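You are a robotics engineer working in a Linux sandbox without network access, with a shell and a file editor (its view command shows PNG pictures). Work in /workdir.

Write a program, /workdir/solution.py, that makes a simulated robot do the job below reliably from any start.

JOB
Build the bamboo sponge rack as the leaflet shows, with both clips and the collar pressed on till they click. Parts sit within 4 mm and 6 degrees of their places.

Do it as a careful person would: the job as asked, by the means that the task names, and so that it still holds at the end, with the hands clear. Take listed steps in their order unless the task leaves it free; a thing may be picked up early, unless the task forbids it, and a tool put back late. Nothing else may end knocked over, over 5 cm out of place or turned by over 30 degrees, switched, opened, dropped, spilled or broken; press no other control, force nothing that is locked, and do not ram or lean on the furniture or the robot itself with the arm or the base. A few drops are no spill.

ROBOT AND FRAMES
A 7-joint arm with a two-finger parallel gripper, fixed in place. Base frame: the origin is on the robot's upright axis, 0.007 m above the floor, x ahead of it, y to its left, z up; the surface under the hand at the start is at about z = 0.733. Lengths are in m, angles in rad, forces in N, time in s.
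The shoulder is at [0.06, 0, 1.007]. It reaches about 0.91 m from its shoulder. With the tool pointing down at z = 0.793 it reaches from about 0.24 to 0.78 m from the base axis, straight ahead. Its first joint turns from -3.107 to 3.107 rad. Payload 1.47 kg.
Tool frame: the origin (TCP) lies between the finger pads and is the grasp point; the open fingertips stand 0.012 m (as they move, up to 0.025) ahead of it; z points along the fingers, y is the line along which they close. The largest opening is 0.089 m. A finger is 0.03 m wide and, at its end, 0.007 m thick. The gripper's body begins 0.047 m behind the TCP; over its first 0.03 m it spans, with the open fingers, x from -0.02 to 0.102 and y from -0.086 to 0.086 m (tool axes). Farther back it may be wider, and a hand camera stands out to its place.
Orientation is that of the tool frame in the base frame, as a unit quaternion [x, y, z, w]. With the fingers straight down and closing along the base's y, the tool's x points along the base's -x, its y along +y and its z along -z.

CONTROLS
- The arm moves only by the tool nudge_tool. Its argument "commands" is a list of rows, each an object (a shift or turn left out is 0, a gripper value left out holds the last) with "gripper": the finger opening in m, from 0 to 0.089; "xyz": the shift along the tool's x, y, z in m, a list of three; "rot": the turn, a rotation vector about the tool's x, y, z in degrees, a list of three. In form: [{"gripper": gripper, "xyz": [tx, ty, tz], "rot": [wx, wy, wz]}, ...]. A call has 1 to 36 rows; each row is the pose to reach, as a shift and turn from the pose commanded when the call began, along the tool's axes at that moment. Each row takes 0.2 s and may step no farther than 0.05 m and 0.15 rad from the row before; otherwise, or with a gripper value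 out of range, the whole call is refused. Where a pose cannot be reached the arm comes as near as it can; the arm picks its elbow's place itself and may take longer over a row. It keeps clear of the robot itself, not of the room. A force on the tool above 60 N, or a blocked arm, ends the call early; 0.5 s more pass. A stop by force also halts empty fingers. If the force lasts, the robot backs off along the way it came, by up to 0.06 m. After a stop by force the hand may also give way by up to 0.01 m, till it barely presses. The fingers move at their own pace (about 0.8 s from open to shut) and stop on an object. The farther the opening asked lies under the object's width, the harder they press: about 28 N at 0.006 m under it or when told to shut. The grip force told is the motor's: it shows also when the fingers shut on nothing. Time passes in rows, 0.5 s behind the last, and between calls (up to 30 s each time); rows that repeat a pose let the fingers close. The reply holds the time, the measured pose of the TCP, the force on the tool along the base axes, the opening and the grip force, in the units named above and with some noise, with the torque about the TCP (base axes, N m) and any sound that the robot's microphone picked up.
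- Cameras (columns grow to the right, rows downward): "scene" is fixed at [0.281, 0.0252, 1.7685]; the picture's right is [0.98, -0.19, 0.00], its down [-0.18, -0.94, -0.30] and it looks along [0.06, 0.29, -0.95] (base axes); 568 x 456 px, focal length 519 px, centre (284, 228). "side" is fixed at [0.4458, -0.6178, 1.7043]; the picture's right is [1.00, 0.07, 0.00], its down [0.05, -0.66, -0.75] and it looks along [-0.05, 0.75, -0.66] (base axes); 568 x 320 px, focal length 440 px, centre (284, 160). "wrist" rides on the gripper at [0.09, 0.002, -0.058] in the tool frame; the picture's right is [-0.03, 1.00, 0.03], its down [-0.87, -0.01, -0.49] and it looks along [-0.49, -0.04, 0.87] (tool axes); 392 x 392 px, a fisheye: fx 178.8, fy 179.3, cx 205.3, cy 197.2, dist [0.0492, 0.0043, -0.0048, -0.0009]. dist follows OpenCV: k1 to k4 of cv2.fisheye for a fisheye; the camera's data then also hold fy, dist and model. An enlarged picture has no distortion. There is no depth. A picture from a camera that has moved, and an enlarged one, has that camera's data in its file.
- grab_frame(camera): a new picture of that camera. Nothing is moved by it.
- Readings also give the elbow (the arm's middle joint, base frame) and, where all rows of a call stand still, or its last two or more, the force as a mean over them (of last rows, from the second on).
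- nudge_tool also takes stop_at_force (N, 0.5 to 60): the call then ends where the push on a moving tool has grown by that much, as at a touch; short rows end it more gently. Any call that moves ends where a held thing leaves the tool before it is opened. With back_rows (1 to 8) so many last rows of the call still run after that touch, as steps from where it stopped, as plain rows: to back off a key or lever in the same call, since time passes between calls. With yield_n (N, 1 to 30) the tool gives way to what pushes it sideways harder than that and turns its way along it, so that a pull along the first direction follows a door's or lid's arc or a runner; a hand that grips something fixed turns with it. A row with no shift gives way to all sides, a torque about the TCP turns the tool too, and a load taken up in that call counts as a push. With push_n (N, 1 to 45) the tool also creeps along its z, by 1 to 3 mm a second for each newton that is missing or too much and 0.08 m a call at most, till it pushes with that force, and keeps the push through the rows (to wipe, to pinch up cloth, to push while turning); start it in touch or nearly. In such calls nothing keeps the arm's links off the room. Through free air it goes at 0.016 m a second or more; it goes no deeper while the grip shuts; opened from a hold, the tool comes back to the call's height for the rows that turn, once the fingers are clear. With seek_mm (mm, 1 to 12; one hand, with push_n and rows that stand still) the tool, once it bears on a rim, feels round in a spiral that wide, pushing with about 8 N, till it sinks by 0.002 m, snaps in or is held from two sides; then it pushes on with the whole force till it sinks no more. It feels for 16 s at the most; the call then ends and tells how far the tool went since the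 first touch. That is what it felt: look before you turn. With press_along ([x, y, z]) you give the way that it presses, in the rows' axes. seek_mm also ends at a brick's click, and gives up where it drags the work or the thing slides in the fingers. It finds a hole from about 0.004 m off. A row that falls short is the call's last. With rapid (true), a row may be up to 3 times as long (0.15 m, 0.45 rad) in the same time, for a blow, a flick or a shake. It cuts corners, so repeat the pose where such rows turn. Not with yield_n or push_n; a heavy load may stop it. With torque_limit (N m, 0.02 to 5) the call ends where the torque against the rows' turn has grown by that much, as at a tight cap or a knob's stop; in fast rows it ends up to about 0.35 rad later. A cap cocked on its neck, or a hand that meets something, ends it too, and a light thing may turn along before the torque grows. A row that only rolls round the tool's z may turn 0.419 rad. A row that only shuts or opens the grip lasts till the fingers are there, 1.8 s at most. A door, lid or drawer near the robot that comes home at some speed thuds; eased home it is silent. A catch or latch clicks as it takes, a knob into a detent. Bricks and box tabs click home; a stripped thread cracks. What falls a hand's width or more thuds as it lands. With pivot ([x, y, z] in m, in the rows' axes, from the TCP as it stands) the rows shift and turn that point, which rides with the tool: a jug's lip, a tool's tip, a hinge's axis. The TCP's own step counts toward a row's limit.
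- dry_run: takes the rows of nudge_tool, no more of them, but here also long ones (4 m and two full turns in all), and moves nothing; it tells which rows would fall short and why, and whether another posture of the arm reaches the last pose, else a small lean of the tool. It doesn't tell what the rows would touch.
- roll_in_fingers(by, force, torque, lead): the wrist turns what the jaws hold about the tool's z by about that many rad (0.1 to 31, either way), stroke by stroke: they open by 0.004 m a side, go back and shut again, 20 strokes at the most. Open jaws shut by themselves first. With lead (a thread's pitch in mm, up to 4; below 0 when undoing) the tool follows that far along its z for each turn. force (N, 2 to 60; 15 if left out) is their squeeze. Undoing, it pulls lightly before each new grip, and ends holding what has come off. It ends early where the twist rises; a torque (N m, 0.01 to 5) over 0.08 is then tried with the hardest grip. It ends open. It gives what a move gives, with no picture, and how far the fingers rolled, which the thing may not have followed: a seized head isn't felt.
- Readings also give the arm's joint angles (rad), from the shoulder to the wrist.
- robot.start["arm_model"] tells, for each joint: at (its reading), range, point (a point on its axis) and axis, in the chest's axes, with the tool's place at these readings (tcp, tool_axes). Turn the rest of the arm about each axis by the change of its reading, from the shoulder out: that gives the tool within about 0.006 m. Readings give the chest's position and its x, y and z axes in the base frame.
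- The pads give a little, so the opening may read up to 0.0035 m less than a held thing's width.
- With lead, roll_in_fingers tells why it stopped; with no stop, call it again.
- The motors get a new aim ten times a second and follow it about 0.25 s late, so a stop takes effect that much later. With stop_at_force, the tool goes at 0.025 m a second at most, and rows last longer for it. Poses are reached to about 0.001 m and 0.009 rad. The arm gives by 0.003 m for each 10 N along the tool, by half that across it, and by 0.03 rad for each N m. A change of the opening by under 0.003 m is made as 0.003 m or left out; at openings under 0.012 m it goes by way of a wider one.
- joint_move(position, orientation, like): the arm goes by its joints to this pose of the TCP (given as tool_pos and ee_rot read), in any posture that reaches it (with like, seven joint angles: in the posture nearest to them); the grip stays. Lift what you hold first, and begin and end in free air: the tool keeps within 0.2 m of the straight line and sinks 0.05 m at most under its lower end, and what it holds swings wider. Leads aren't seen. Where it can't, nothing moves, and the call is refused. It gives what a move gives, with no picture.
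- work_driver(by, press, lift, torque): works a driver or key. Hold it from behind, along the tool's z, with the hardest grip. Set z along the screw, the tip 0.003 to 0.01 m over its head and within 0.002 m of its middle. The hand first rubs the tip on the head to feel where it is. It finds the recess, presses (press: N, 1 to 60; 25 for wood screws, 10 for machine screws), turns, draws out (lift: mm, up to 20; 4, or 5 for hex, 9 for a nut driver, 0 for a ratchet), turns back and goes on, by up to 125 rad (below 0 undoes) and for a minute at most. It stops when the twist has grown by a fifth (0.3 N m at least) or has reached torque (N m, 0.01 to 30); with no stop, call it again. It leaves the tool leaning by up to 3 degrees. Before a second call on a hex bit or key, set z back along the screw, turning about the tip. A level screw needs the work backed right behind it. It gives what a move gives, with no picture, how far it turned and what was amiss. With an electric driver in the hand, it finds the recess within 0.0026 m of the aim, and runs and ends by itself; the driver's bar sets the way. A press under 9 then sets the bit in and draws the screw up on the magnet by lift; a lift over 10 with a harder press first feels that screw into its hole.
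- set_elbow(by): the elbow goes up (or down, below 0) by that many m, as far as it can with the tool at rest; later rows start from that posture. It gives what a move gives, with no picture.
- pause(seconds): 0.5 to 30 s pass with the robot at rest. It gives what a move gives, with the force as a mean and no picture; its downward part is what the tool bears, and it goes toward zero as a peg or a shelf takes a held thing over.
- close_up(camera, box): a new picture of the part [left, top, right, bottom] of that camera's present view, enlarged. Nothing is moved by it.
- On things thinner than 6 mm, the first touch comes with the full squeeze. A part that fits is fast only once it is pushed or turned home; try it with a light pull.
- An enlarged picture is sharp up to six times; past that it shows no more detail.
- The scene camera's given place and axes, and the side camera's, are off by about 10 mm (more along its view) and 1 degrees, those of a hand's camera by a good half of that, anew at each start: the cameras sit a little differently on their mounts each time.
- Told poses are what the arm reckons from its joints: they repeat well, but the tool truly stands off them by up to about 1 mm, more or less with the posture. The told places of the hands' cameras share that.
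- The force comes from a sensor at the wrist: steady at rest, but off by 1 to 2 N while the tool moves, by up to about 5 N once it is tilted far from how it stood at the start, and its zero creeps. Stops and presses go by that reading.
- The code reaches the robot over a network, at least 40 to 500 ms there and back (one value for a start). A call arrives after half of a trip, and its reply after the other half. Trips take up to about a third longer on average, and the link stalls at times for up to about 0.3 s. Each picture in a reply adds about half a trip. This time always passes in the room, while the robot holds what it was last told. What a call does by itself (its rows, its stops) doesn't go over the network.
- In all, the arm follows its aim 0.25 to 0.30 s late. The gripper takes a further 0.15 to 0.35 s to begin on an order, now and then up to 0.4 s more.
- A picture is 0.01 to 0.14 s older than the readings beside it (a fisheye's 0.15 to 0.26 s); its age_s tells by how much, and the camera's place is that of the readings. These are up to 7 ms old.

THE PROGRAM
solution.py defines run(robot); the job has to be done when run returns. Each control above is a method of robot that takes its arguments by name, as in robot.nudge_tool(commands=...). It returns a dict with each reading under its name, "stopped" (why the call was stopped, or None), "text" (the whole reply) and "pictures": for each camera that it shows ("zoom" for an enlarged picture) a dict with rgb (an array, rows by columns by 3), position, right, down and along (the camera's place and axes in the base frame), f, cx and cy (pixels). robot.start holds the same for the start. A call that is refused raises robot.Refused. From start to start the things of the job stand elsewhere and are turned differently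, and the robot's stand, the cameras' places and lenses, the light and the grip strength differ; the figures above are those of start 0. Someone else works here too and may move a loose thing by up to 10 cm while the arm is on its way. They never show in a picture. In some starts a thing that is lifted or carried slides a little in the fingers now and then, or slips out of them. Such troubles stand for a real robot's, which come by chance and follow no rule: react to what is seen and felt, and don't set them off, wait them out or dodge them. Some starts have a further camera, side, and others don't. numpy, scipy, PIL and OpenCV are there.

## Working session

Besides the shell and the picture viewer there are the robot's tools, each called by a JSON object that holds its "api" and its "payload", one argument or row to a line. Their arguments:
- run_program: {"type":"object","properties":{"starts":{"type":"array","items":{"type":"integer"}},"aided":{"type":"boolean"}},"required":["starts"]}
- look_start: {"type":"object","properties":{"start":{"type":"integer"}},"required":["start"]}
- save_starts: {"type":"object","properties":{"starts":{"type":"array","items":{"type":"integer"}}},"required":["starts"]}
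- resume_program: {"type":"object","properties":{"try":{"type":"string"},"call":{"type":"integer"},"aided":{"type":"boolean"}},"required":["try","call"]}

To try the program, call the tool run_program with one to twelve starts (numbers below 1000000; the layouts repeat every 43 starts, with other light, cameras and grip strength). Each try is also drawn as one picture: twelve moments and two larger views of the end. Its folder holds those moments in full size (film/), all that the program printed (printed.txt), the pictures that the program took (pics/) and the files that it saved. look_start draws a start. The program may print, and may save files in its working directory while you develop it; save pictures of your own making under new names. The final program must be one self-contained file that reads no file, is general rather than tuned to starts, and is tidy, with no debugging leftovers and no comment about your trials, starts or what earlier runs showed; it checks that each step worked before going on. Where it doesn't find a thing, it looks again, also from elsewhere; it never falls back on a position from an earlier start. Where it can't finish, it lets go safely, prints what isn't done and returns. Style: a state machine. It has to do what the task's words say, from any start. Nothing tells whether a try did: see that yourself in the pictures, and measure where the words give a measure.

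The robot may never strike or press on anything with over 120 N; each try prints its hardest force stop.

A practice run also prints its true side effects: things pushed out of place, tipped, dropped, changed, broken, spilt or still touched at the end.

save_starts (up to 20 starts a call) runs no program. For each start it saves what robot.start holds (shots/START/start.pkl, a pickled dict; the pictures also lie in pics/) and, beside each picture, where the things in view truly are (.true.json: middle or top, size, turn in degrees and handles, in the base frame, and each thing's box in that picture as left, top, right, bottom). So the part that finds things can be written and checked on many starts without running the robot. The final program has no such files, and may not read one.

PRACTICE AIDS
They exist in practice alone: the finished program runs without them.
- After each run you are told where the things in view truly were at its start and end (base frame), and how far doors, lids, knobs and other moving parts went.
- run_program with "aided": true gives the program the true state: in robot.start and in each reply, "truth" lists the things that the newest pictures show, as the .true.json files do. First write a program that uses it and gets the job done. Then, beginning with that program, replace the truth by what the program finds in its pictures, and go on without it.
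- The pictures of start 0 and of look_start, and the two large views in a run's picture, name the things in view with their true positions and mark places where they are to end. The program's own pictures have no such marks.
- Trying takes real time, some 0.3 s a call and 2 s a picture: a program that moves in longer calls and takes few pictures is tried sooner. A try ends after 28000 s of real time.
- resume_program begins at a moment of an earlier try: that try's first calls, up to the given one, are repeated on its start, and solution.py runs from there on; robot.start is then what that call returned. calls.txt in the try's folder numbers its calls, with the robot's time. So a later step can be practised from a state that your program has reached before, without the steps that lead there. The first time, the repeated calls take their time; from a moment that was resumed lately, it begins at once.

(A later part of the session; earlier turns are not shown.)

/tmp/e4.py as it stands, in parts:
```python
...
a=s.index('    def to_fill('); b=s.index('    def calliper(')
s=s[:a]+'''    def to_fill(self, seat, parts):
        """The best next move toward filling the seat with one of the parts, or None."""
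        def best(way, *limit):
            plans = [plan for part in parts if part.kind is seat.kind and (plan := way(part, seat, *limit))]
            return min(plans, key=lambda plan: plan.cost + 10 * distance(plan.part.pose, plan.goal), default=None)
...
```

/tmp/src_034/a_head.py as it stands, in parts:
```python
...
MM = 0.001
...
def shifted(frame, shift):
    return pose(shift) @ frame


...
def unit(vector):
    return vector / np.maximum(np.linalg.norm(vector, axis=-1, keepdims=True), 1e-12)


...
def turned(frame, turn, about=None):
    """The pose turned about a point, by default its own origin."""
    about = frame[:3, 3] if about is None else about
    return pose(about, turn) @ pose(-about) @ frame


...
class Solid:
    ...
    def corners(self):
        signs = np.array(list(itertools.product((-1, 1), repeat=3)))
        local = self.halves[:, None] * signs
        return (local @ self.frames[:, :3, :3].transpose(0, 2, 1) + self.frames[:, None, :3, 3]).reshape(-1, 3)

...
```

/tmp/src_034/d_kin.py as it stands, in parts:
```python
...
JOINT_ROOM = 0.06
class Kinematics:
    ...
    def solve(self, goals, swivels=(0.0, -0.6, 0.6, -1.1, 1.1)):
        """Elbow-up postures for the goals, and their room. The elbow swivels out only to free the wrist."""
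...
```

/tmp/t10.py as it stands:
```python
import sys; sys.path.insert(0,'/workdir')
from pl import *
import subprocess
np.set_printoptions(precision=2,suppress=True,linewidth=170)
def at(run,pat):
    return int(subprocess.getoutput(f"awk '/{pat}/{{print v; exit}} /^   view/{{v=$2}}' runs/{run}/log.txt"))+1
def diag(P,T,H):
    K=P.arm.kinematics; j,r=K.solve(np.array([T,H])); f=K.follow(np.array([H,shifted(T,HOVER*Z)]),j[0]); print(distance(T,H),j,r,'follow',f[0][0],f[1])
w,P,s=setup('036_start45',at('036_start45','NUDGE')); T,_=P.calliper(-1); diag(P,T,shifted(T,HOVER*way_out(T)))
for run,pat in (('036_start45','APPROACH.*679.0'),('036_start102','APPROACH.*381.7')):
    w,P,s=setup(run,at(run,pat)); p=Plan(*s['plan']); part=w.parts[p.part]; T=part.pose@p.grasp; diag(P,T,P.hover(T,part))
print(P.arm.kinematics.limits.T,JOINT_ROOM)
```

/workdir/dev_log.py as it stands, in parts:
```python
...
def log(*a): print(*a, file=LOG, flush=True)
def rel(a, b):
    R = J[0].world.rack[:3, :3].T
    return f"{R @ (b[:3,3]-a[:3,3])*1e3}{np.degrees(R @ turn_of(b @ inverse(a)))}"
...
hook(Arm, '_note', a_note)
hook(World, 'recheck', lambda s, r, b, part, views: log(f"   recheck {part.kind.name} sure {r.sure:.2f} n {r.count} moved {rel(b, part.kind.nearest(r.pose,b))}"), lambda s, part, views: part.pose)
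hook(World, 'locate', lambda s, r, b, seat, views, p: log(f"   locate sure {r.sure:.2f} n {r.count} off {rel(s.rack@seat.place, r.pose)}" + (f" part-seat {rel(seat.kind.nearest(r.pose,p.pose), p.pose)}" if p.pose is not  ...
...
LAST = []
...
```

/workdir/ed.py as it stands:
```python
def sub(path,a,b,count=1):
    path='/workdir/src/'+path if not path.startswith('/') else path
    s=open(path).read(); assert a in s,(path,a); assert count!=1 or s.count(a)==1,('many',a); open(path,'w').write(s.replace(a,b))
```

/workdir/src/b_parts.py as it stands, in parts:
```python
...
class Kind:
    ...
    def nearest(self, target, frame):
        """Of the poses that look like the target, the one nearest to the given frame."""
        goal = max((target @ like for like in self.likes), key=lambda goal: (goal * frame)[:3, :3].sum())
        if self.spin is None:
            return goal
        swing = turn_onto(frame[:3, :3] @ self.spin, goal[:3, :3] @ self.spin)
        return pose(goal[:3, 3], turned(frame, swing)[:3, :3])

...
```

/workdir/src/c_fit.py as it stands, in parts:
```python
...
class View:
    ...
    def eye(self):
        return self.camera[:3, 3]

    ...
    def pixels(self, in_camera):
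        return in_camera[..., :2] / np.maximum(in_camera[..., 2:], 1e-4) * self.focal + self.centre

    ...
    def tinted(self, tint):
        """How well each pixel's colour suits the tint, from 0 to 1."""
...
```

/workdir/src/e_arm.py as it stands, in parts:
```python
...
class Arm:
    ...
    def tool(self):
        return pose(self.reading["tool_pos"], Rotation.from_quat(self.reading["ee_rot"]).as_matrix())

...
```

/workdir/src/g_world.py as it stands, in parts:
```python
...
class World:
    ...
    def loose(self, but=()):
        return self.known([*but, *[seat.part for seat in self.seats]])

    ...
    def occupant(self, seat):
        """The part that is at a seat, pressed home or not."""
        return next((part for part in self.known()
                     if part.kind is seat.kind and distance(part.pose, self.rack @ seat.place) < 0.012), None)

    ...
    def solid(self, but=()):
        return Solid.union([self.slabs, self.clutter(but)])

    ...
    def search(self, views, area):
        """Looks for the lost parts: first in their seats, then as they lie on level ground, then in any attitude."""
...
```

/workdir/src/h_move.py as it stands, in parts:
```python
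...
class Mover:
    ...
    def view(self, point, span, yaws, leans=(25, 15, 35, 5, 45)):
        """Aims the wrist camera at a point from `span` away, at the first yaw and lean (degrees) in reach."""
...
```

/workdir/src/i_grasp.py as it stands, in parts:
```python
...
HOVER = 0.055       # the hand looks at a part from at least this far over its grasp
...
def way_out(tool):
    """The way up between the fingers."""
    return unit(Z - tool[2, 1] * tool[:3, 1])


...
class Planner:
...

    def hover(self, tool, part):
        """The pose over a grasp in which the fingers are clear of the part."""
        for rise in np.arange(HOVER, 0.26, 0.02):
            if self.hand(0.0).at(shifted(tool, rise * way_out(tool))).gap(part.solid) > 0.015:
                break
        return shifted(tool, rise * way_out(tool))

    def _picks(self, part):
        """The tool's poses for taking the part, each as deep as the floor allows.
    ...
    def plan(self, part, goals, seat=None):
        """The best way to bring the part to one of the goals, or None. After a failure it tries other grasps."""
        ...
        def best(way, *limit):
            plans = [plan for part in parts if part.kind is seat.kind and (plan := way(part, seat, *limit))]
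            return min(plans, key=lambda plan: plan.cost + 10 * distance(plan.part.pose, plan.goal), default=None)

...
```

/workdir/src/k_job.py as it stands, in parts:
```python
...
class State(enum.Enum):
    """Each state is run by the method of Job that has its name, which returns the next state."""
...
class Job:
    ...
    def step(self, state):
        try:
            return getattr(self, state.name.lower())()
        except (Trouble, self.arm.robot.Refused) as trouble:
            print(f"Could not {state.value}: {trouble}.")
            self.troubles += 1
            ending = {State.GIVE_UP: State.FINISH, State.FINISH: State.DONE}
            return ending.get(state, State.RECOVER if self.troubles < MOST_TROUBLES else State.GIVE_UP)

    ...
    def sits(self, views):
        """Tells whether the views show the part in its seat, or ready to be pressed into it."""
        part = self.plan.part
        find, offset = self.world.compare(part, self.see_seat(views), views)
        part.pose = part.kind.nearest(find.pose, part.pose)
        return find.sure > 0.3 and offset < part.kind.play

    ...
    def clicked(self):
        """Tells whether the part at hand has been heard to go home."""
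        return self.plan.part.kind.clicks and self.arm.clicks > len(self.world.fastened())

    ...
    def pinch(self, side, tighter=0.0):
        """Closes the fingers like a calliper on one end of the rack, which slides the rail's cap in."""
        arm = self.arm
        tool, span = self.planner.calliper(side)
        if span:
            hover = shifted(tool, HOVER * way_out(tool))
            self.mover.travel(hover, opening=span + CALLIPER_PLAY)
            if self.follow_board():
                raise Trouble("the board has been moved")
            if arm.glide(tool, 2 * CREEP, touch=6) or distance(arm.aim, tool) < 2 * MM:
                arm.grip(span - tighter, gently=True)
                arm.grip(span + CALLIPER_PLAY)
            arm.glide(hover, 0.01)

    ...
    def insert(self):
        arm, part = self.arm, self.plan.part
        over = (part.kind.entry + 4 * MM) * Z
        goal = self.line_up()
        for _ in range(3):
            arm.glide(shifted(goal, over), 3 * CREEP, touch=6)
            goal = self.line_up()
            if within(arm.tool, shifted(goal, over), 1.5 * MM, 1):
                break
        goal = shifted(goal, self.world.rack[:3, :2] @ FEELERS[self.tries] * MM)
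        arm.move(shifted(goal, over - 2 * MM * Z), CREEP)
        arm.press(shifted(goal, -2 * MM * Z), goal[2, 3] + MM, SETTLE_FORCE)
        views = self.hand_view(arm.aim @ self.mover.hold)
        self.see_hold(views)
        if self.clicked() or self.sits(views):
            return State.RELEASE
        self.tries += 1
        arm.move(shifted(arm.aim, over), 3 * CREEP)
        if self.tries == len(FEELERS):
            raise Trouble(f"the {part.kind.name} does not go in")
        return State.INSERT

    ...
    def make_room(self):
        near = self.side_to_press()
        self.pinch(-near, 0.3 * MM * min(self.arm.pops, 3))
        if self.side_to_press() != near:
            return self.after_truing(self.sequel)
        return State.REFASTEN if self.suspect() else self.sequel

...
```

```bash
cd /workdir && cat > /tmp/e8.py <<'E'
from ed import sub
sub('i_grasp.py','''    def hover(self, tool, part):''','''    def above(self, tool, rise):
        """The pose that far out of a grasp; at the end of its reach the hand leans in."""
        inward = unit((self.arm.kinematics.shoulder - tool[:3, 3]) * (1, 1, 0))
        poses = np.array([turned(shifted(tool, rise * way_out(tool)), lean * np.cross(Z, inward))
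                          for lean in (0, 0.05, 0.1, 0.2, 0.3)])
        return poses[np.argmax(self.arm.kinematics.solve(poses)[1] > JOINT_ROOM)]

    def hover(self, tool, part):''')
sub('i_grasp.py','''        return shifted(tool, rise * way_out(tool))

    def _picks''','''        return self.above(tool, rise)

    def _picks''')
sub('k_job.py','hover = shifted(tool, HOVER * way_out(tool))','hover = self.planner.above(tool, HOVER)')
E
PYTHONPATH=. python3 /tmp/e8.py; sed -i 's/shifted(T,HOVER\*way_out(T))/P.above(T,HOVER)/' /tmp/t10.py; python3 /tmp/t10.py | cut -c1-75;  for a in "036_start50 1" "036_start61 2" "036_start61 3"; do set -- $a; echo "#### $a"; awk -v k=$2 '/^== /{s=$2; if(s=="PRESS"){n++}} s=="PRESS"&&n==k&&/ t [0-9]/{print}' runs/$1/log.txt | tail -n +4 | cut -c7-110; done; awk '/^== /{s=$2; if(s=="MAKE_ROOM"){n++}} s=="MAKE_ROOM"&&n<=2&&/ t [0-9]/{print}' runs/036_start50/log.txt | cut -c7-110; grep -h "bring it over\|left the tool" runs/036_start59/log.txt | cut -c1-110
```

```text
0.05499999999999997 [[ 1.1   0.92  0.    0.86 -0.24  1.47  0.43]
 [ 1.12  0.9   0.    0.75 -0.24  1.55  0.43]] [0.46 0.35] follow [ 1.12  0.
0.05500000000000002 [[ 1.21  1.2   0.    0.74 -0.39  1.23 -2.23]
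 [ 1.22  1.13  0.    0.72 -0.39  1.27 -2.23]] [0.34 0.32] follow [ 1.22  1.
0.13500000000000006 [[ 0.4   0.96  0.    0.95 -0.1   2.01 -0.13]
 [ 0.41  0.96  0.    0.55 -0.12  2.36 -0.17]] [0.55 0.15] follow [ 0.41  0.
[[-3.05 -2.02 -3.05 -0.05 -3.05 -1.66 -3.05]
 [ 3.05  2.06  3.05  3.16  3.05  3.11  3.05]] 0.06
#### 036_start50 1
t 552.0 at [-121.3   55.7  197.1] F [ 0.4 -0.2  0.5] w 0.0  
t 556.0 at [-121.5   55.9  179.8] F [ 0.3 -0.8  1. ] w 0.0 STOP stopped in row 17: touch 
t 557.1 at [-121.4   56.   179.8] F [ 0.4 -0.8  0.7] w 0.0  
t 558.8 at [-121.6   56.2  179.7] F [-0.6 -1.6  4.9] w 0.0  
t 560.5 at [-121.9   56.   179.5] F [-0.7 -1.7  9.9] w 0.0  
t 562.1 at [-121.9   56.   179.4] F [-0.9 -2.  13.5] w 0.0  
t 563.8 at [-121.6   55.7  178.8] F [ 0.3 -0.6 17.3] w 0.0  
t 565.4 at [-121.4   55.3  178.1] F [-0.1 -1.6 19.9] w 0.0  ['heard: snap']
t 567.1 at [-121.5   55.5  178. ] F [-2.2 -3.8 26.2] w 0.0  
t 569.2 at [-121.6   55.8  178.3] F [ 0.1 -1.1  3.8] w 0.0  
t 570.9 at [-121.3   56.   196.8] F [ 0.1 -0.1  0.2] w 0.0  ['heard: pop']
t 572.1 at [-120.8   55.7  218.5] F [ 0.5 -0.3  0.3] w 0.0  
#### 036_start61 2
t 663.0 at [ 43.2  57.9 202.8] F [-0.5 -0.1 -0.4] w 0.0  
t 667.1 at [ 43.3  57.8 185.7] F [-0.8 -0.3  0.4] w 0.0 STOP stopped in row 17: touch 
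t 668.2 at [ 43.3  57.8 185.8] F [-0.7 -0.3  0.1] w 0.0  
t 669.9 at [ 43.7  57.8 185.6] F [-1.8 -1.4  4.8] w 0.0  
t 671.6 at [ 43.3  57.6 185.5] F [-1.1 -1.1  8. ] w 0.0  
t 673.3 at [ 43.8  57.5 185.4] F [-1.3 -0.8 11.2] w 0.0  
t 675.0 at [ 43.7  57.2 185.4] F [-1.8 -1.5 15.3] w 0.0  
t 676.7 at [ 43.7  57.1 185.3] F [-1.7 -1.9 18.6] w 0.0  
t 678.4 at [ 43.7  56.7 185.1] F [-1.3 -1.  23. ] w 0.0  
t 680.1 at [ 44.3  56.8 184.9] F [-1.6 -1.6 26.1] w 0.0  
t 681.8 at [ 42.8  56.8 184.4] F [-2.5 -0.5 29.8] w 0.0  ['heard: snap']
t 683.5 at [ 42.7  56.7 184.4] F [-2.3  0.1 32.9] w 0.0  
t 686.0 at [ 41.8  57.1 185. ] F [-1.1  1.3  2.1] w 0.0  
t 687.5 at [ 42.8  57.7 202.6] F [-0.6  0.  -0.6] w 0.0  ['heard: pop']
t 689.2 at [ 42.2  52.5 230.9] F [-0.6  0.2 -0.6] w 0.0  
#### 036_start61 3
t 735.1 at [ 42.   57.8 203.1] F [-0.7  0.  -0.3] w 0.0  
t 739.2 at [ 42.5  58.  185.9] F [-0.8 -0.1  0.2] w 0.0 STOP stopped in row 17: touch 
t 740.4 at [ 42.5  57.9 185.9] F [-0.7  0.   0. ] w 0.0  
t 742.1 at [ 43.1  58.1 185.7] F [-1.6 -1.3  4.7] w 0.0  
t 743.8 at [ 42.5  57.9 185.4] F [-1.2 -0.9  7.8] w 0.0  
t 745.5 at [ 43.2  57.8 185.3] F [-1.3 -0.7 11.2] w 0.0  
t 747.1 at [ 43.2  57.7 185.2] F [-1.7 -1.5 15.3] w 0.0  
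t 748.9 at [ 43.3  57.9 185.3] F [-1.7 -1.6 18.4] w 0.0  
t 750.5 at [ 43.3  57.6 185.1] F [-1.3 -0.8 23.1] w 0.0  
t 752.2 at [ 43.6  57.6 185. ] F [-2.1 -2.1 26.5] w 0.0  
t 753.9 at [ 43.3  56.9 184.2] F [-3.4 -2.2 30.2] w 0.0  ['heard: snap']
t 755.6 at [ 42.1  56.8 184.4] F [-1.   1.3 32.5] w 0.0  
t 758.1 at [ 41.3  57.1 184.9] F [-0.7  1.2  2.3] w 0.0  
t 759.6 at [ 41.9  57.6 202.8] F [-0.5  0.2 -0.5] w 0.0  ['heard: pop']
t 761.3 at [ 41.6  52.7 230.3] F [-0.2 -0.1 -0.4] w 0.0  ['heard: snap']
t 528.7 at [ 55.  -76.5 207.3] F [-0.5 -1.1  1.6] w 46.7  
t 530.7 at [ 66.9  55.9 211.9] F [ 0.7 -0.2 -0.2] w 46.7  
t 531.9 at [ 66.1  55.7 212.2] F [ 0.4 -0.2  0.1] w 46.7  
t 537.6 at [ 52.   55.7 159.3] F [ 0.4 -0.3  0. ] w 46.7  
t 540.2 at [ 52.1  55.6 159.4] F [ 0.4 -0.3 -0.1] w 26.4  
t 542.1 at [ 52.1  55.6 159.4] F [ 0.4 -0.4  0.1] w 48.5  
t 544.4 at [ 66.7  55.4 212.5] F [ 0.6 -0.2 -0.4] w 48.5  
t 584.5 at [ 55.3 -76.5 209. ] F [-0.7 -0.9  1.6] w 48.1  
t 586.5 at [ 66.8  55.4 211.7] F [ 0.7 -0.5 -0.4] w 48.1  
t 587.6 at [ 66.5  55.4 212.1] F [ 0.7 -0.6 -0.1] w 48.1  
t 593.3 at [ 52.3  56.  159.1] F [ 0.8 -0.3  0. ] w 48.1  
t 596.0 at [ 52.3  56.  159.2] F [ 0.7 -0.1  0. ] w 25.6  
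t 597.8 at [ 52.3  56.  159.2] F [ 0.7 -0.1 -0.1] w 47.7  
t 600.1 at [ 66.5  55.5 212.4] F [ 0.9 -0.4 -0.2] w 47.7  
      t 151.9 at [-185.2  113.7   71.6] F [-0.3  0.1  0.4] w 10.9 STOP the held thing left the tool ['stopped:
      t 1133.0 at [155.4  18.6 148.8] F [-3.2  4.   0.7] w 38.7 STOP the held thing left the tool ['stopped: t
      t 1229.1 at [107.1  38.2 138.9] F [-0.6 -1.5  3.7] w 23.6 STOP stopped in row 6: the held thing left the
```

```bash
cd /workdir && cat > /tmp/e9.py <<'E'
from ed import sub
sub('k_job.py','''        self.pinch(-near, 0.3 * MM * min(self.arm.pops, 3))
''','''        bare = self.world.occupant(self.world.clips[near < 0]) is None
        self.pinch(-near, (bare + 0.3 * min(self.arm.pops, 3)) * MM)
''')
E
PYTHONPATH=. python3 /tmp/e9.py; f() { grep -v "view\|board \[" runs/$1/log.txt | grep -B$3 -A$4 -m${5:-1} "$2" | cut -c1-165; echo; }; f 036_start59 "t 1133.0" 13 3;  f 036_start59 "t 1229.1" 4 6; f 036_start13 TROUBLE 9 0;  grep -v "view\|board \[" runs/036_start102/log.txt | grep -B22 TROUBLE | tail -23 | cut -c1-150
```

```text
   PLAN brush collar seat 11 cost 1.0 from [310.7 -97.4   8.8] to [107.   40.9 104.7] w 49 open 65 lean [0.  0.1] tcp [-0.   0.  22.6]
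== APPROACH real 1656 sim 1107.3
      t 1111.5 at [ 64.1 -75.7 206.4] F [-0.1 -0.7  0.6] w 64.8  
      t 1113.6 at [310.6 -96.8 200.5] F [ 0.4 -0.7  0.9] w 64.8  
      t 1120.0 at [310.9 -97.8  86.7] F [-0.2 -0.9  0.6] w 64.8  
   recheck brush collar sure 0.90 n 183 moved [-1.7  0.1  0.1][-0.   0.2  0. ]
== GRASP real 1664 sim 1120.0
      t 1122.1 at [308.9 -97.1  76.4] F [-0.2 -0.9  0.7] w 64.8  
      t 1126.3 at [308.8 -97.3  31.1] F [ 0.  -1.   0.3] w 64.8  
      t 1128.1 at [308.8 -97.3  31.3] F [ 0.  -0.7  0.9] w 48.4  
      t 1130.5 at [309.1 -97.2  61.5] F [-0.3 -0.6  0. ] w 48.4  
== CARRY real 1672 sim 1130.5
      t 1131.6 at [308.7 -97.3 111. ] F [ 0.  -0.7  0. ] w 48.4  
      t 1133.0 at [155.4  18.6 148.8] F [-3.2  4.   0.7] w 38.7 STOP the held thing left the tool ['stopped: the held thing left the tool; the commanded pose is now 
      t 1134.0 at [165.9  16.5 148.8] F [-0.1 -0.6  0.7] w 38.7  
   TROUBLE
== RECOVER real 1675 sim 1134.0

      t 1221.2 at [106.   40.2 139.5] F [-1.9 -2.2 29.3] w 25.7  
      t 1222.8 at [106.2  40.1 139.2] F [-1.6 -2.2 33. ] w 26.0  
      t 1224.4 at [106.1  37.6 137.9] F [-4.2 -4.8 36.9] w 27.3  ['heard: snap']
      t 1226.8 at [106.2  37.1 137.5] F [-3.4 -3.3 40.3] w 27.9  
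      t 1229.1 at [107.1  38.2 138.9] F [-0.6 -1.5  3.7] w 23.6 STOP stopped in row 6: the held thing left the tool 
      t 1230.2 at [107.1  38.7 139.2] F [ 0.1 -1.1  3.6] w 28.8  
      t 1231.8 at [106.2  40.9 157.8] F [-0.2 -0.9  0.5] w 28.8  
      t 1233.0 at [106.6  40.6 180.8] F [-0.1 -0.9  0.3] w 28.8  
== CHECK real 1795 sim 1233.0
== TRUE_UP real 1796 sim 1233.0
      t 1234.1 at [106.7  40.7 204.6] F [ 0.2 -0.6  0.1] w 28.8  

      t 516.1 at [  57.5 -114.6   81.3] F [ 0.  -0.2  0.2] w 59.5  
   recheck brush holder sure 0.78 n 222 moved [ 0.  0. -0.][ 0. -0. -0.]
   recheck scourer holder sure 0.82 n 177 moved [-0.  0.  0.][-0. -0. -0.]
   recheck rail clip sure 0.87 n 103 moved [ 0.5  0.4 -0.1][ 0.   0.  -0.2]
== GRASP real 937 sim 516.1
      t 519.0 at [  57.6 -114.2   71.3] F [ 0.4 -0.5  0.6] w 59.5  
      t 522.6 at [  57.9 -113.7   36. ] F [ 0.2 -0.7  1.4] w 59.5 STOP stopped in row 15: touch 
      t 523.8 at [  58.1 -115.2   36. ] F [ 0.1 -0.3  0.9] w 59.5  
      t 525.0 at [  58.2 -114.9   37.2] F [ 0.4 -0.4  0.4] w 59.5  
   TROUBLE

      t 505.5 at [-31.1 -61.8  96.1] F [-1.2 -0.4 -1.9] w 8.3  
   hold sure [0.8] n 85 change [-0. -0. -0.][ 0.  0. -0.]
   locate sure 0.56 n 639 off [ 0.1  0.  -0.4][-0.3 -0.4 -0.3] part-seat [ 0.1  0.5 19.4][ 0.1 -0.3  0.4]
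      t 508.4 at [-30.  -61.2  95. ] F [-0.8 -0.1 -1.9] w 8.3  
      t 511.3 at [-29.8 -62.   85.3] F [-1.   0.1 -0.7] w 8.3 STOP stopped in row 10: touch 
      t 512.6 at [-30.  -61.8  85.7] F [-1.1  0.2 -0.1] w 8.3  
      t 514.5 at [-29.9 -61.7  85. ] F [-3.1 -2.6  6.5] w 8.3  
      t 516.0 at [-29.9 -61.7  85.1] F [-2.  -1.1  2.7] w 8.3  
   hold sure [0.84] n 84 change [ 0.1 -0.  -0.1][-0.  -0.1  0. ]
   locate sure 0.57 n 632 off [-0.1  0.4 -0.2][-0.2 -0.2 -0. ] part-seat [1.2 0.4 8.5][-0.1 -0.1  0.1]
   verify slat sure 0.81/0.84 n 87 offset 2.7 off [-1.7  0.3  1.4][-0.   0.6  0.1]
   sits True
== RELEASE real 972 sim 516.0
      t 519.4 at [-29.8 -61.7  85.1] F [-0.9  0.1 -1.7] w 14.9  
      t 522.7 at [-29.3 -61.1 138.4] F [-0.7  0.5 -1.8] w 14.9  
== CHECK real 978 sim 522.7
      t 525.1 at [-29.8 -61.3 209.6] F [-1.   0.2 -1.5] w 14.9  
      t 531.0 at [ -16.2 -112.9  207.9] F [-0.9  0.3 -1.7] w 14.9  
      t 532.3 at [ -16.3 -112.8  207.9] F [-0.8  0.2 -1.7] w 14.9  
   locate sure 0.55 n 750 off [0.  0.9 0.3][-0.2  0.1  0. ] part-seat [ 1.2 -0.1  7.9][-0.1 -0.5 -0. ]
   verify slat sure 0.23/0.65 n 231 offset 5.6 off [1.2 0.1 7.5][ 0.8 -0.1  0.1]
   sits False
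   TROUBLE
```

```bash
cd /workdir && python3 - <<'E'
import glob,re,numpy as np
R={}
for f in glob.glob('runs/036*/log.txt')+glob.glob('runs/034*/log.txt'):
    kind=None
    B=open(f).read().split('== ')
    for b,nx in zip(B,B[1:]):
        m=re.search(r'PLAN (.*?) seat',b)
        if m: kind=m.group(1)
        if b.startswith('INSERT'):
            z=re.findall(r'part-seat \[([^\]]*)\]',b)
            if z and 'sits' in b: R.setdefault((kind,nx[:3]),[]).append(float(z[-1].split()[2]))
for k,v in sorted(R.items()): v=sorted(v); print(k,len(v),v[:2],np.median(v),v[-6:])
E
grep -n "^def part_kinds\|^def kinds" -A 40 src/b_parts.py | cut -d- -f2- | grep -i "entry\|play" | cut -c1-150
```

```text
('brush collar', 'REL') 15 [-0.2, 0.4] 0.8 [0.9, 1.0, 1.1, 1.3, 1.4, 1.6]
('brush holder', 'REL') 16 [-1.4, -0.8] -0.35 [-0.3, -0.2, -0.1, 0.2, 0.4, 0.4]
('cloth rail', 'REL') 17 [-0.4, -0.4] 1.0 [1.3, 1.3, 1.4, 1.4, 1.5, 1.9]
('end panel', 'INS') 1 [10.6] 10.6 [10.6]
('end panel', 'REL') 36 [-0.3, 0.2] 0.9 [1.6, 1.6, 1.8, 1.9, 2.2, 2.3]
('rail clip', 'INS') 7 [3.9, 5.2] 5.5 [5.2, 5.3, 5.5, 5.7, 6.2, 6.5]
('rail clip', 'REL') 32 [0.3, 0.7] 1.4 [2.5, 2.5, 3.1, 3.2, 3.6, 3.8]
('scourer holder', 'REL') 16 [-2.0, -1.2] -0.4 [-0.2, -0.1, 0.9, 1.0, 1.0, 1.1]
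('slat', 'INS') 9 [8.3, 8.9] 10.8 [10.7, 10.8, 11.1, 11.1, 11.1, 11.9]
('slat', 'REC') 1 [10.6] 10.6 [10.6]
('slat', 'REL') 70 [-0.8, -0.6] 0.30000000000000004 [3.2, 3.3, 4.4, 5.4, 5.4, 8.5]
```

```bash
cd /workdir && cat > /tmp/e10.py <<'E'
from ed import sub
sub('k_job.py','''        if self.clicked() or self.sits(views):
            return State.RELEASE''','''        if self.clicked() or (arm.tool[2, 3] < goal[2, 3] + 6.5 * MM and self.sits(views)):
            return State.RELEASE''')
E
PYTHONPATH=. python3 /tmp/e10.py; awk 'length>120{print FILENAME":"FNR": "$0}' src/*.py; grep -n "def recheck" -A 16 src/g_world.py; ./build.sh; python3 -m pyflakes solution.py 2>&1 | head; python3 - <<'E'
import ast,re
s=open('solution.py').read(); t=ast.parse(s)
names={n.name for n in ast.walk(t) if isinstance(n,(ast.FunctionDef,ast.ClassDef))}|{n.id for b in t.body if isinstance(b,ast.Assign) for n in ast.walk(b) if isinstance(n,ast.Name)}|{n.attr for n in ast.walk(t) if isinstance(n,ast.Attribute) and isinstance(n.ctx,ast.Store)}|{a.asname or a.name for n in t.body if isinstance(n,(ast.Import,ast.ImportFrom)) for a in n.names}
print([n for n in names if len(re.findall(r'\b'+n+r'\b',s,re.I if n.upper()+' = "' in s else 0))<2])
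E
sed -n 1,24p src/a_head.py
```

```text
src/c_fit.py:9:     """The gains that take a camera's colour cast away; the brightest things in its view, such as the table, are white."""
src/d_kin.py:43:             step = (rates @ np.linalg.solve(rates.transpose(0, 2, 1) @ rates + 1e-4 * np.eye(6), miss[..., None]))[..., 0]
src/f_find.py:26:         colour = (100 * cv2.remap(self.view.tinted(tint), self.pixels[::2, ::2], None, cv2.INTER_LINEAR)).astype(np.int16)
src/f_find.py:55:         return [(float(best[v, u]), self.cell @ shifted(attitudes[which[v, u]], [*((u, v) - self.half) * self.grain, 0]))
src/k_job.py:160:         tall = [part for part in world.loose(but=[self.plan.part]) if part.solid.corners()[:, 2].max() > world.level + 0.03]
279:    def recheck(self, part, views):
280-        """Follows a loose part that the views should show, or notes that it is gone."""
281-        shifts = along_sight(views[0], part.pose)
282-        find = self.refit(part, part.pose, views, [1.2 * MM] * 3 + [0.015] * 3, shifts=shifts)
283-        if find.count > 0.2 * len(part.kind.shape.points):
284-            if find.sure > 0.5:
285-                find = self.grounded(part, self.way_up(part, find, views), views, shifts)
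286-            else:
287-                find = self._follow_up(part, part.pose, views[0], views)
288-            part.pose = find.pose if find.sure > 0.33 else None
289-        return find
290-
291-    def compare(self, part, goal, views, margin=1.1):
292-        """The part fitted at a goal, or where it is taken to be if that is better by a margin, and its offset."""
293-        there = self.refit(part, goal, views, [0.8 * MM] * 3 + [0.01] * 3)
294-        near = self.refit(part, part.pose, views, [2 * MM] * 3 + [0.025] * 3, tries=80)
295-        find = there if margin * there.sure > near.sure else near
python3.13: No module named pyflakes
['__getitem__']
"""Builds the bamboo sponge rack: end panels, slats, rail, clips, holders, collar.

Parts are found and followed by fitting their edge models to close-ups of the scene and wrist
cameras. Poses are 4x4 matrices in the robot's base frame. The rack's frame lies under the middle
of its base, x toward the two rings, y toward the leaflet.
"""
import contextlib
import copy
import enum
import functools
import itertools
import operator
import re
from collections import namedtuple
from dataclasses import dataclass

import cv2
import numpy as np
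from scipy.optimize import least_squares, linprog
from scipy.spatial import KDTree
from scipy.spatial.transform import Rotation

MM = 0.001
X, Y, Z = np.eye(3)
```

```bash
cd /workdir && cat > /tmp/e11.py <<'E'
from ed import sub
sub('c_fit.py','''"""The gains that take a camera's colour cast away; the brightest things in its view, such as the table, are white."""''','''"""The gains that take a camera's colour cast away, by the brightest things in its view: table and paper."""''')
sub('d_kin.py','''            step = (rates @ np.linalg.solve(rates.transpose(0, 2, 1) @ rates + 1e-4 * np.eye(6), miss[..., None]))[..., 0]
''','''            damped = rates.transpose(0, 2, 1) @ rates + 1e-4 * np.eye(6)
            step = (rates @ np.linalg.solve(damped, miss[..., None]))[..., 0]
''')
sub('f_find.py','''        colour = (100 * cv2.remap(self.view.tinted(tint), self.pixels[::2, ::2], None, cv2.INTER_LINEAR)).astype(np.int16)''','''        colour = np.int16(100 * cv2.remap(self.view.tinted(tint), self.pixels[::2, ::2], None, cv2.INTER_LINEAR))''')
sub('f_find.py','''        return [(float(best[v, u]), self.cell @''','''        return [(best[v, u], self.cell @''')
sub('k_job.py','''        tall = [part for part in world.loose(but=[self.plan.part]) if part.solid.corners()[:, 2].max() > world.level + 0.03]''','''        tall = [part for part in world.loose(but=[self.plan.part])
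                if part.solid.corners()[:, 2].max() > world.level + 0.03]''')
sub('g_world.py','''            part.pose = find.pose if find.sure > 0.33 else None
        return find
''','''            part.pose = find.pose if find.sure > 0.33 else None
''')
sub('k_job.py','except (Trouble, self.arm.robot.Refused) as trouble:','except (Trouble, self.arm.robot.Refused, ValueError, cv2.error) as trouble:')
sub('/workdir/dev_log.py','''sure {r.sure:.2f} n {r.count} moved {rel(b, part.kind.nearest(r.pose,b))}")''','''sure {LAST[-1].sure:.2f} n {LAST[-1].count} moved {'GONE' if part.pose is None else rel(b, part.kind.nearest(part.pose,b))}")''')
E
PYTHONPATH=. python3 /tmp/e11.py; cat > chk.py <<'E'
"""chk.py RUN: troubles, clicks and open seats per try"""
import glob,re,sys
for d in sorted(glob.glob(f'runs/{sys.argv[1]}*')):
    T=open(d+'/log.txt').read(); print(d[5:],'snaps',T.count('heard: snap'),'pops',T.count('heard: pop'),'left',T.count("STOP the held"),'troubles',T.count('TROUBLE'),'FIN' if '== FINISH' in T else '')
E
./build.sh dev dev_log.py
```

```text
(no output)
```

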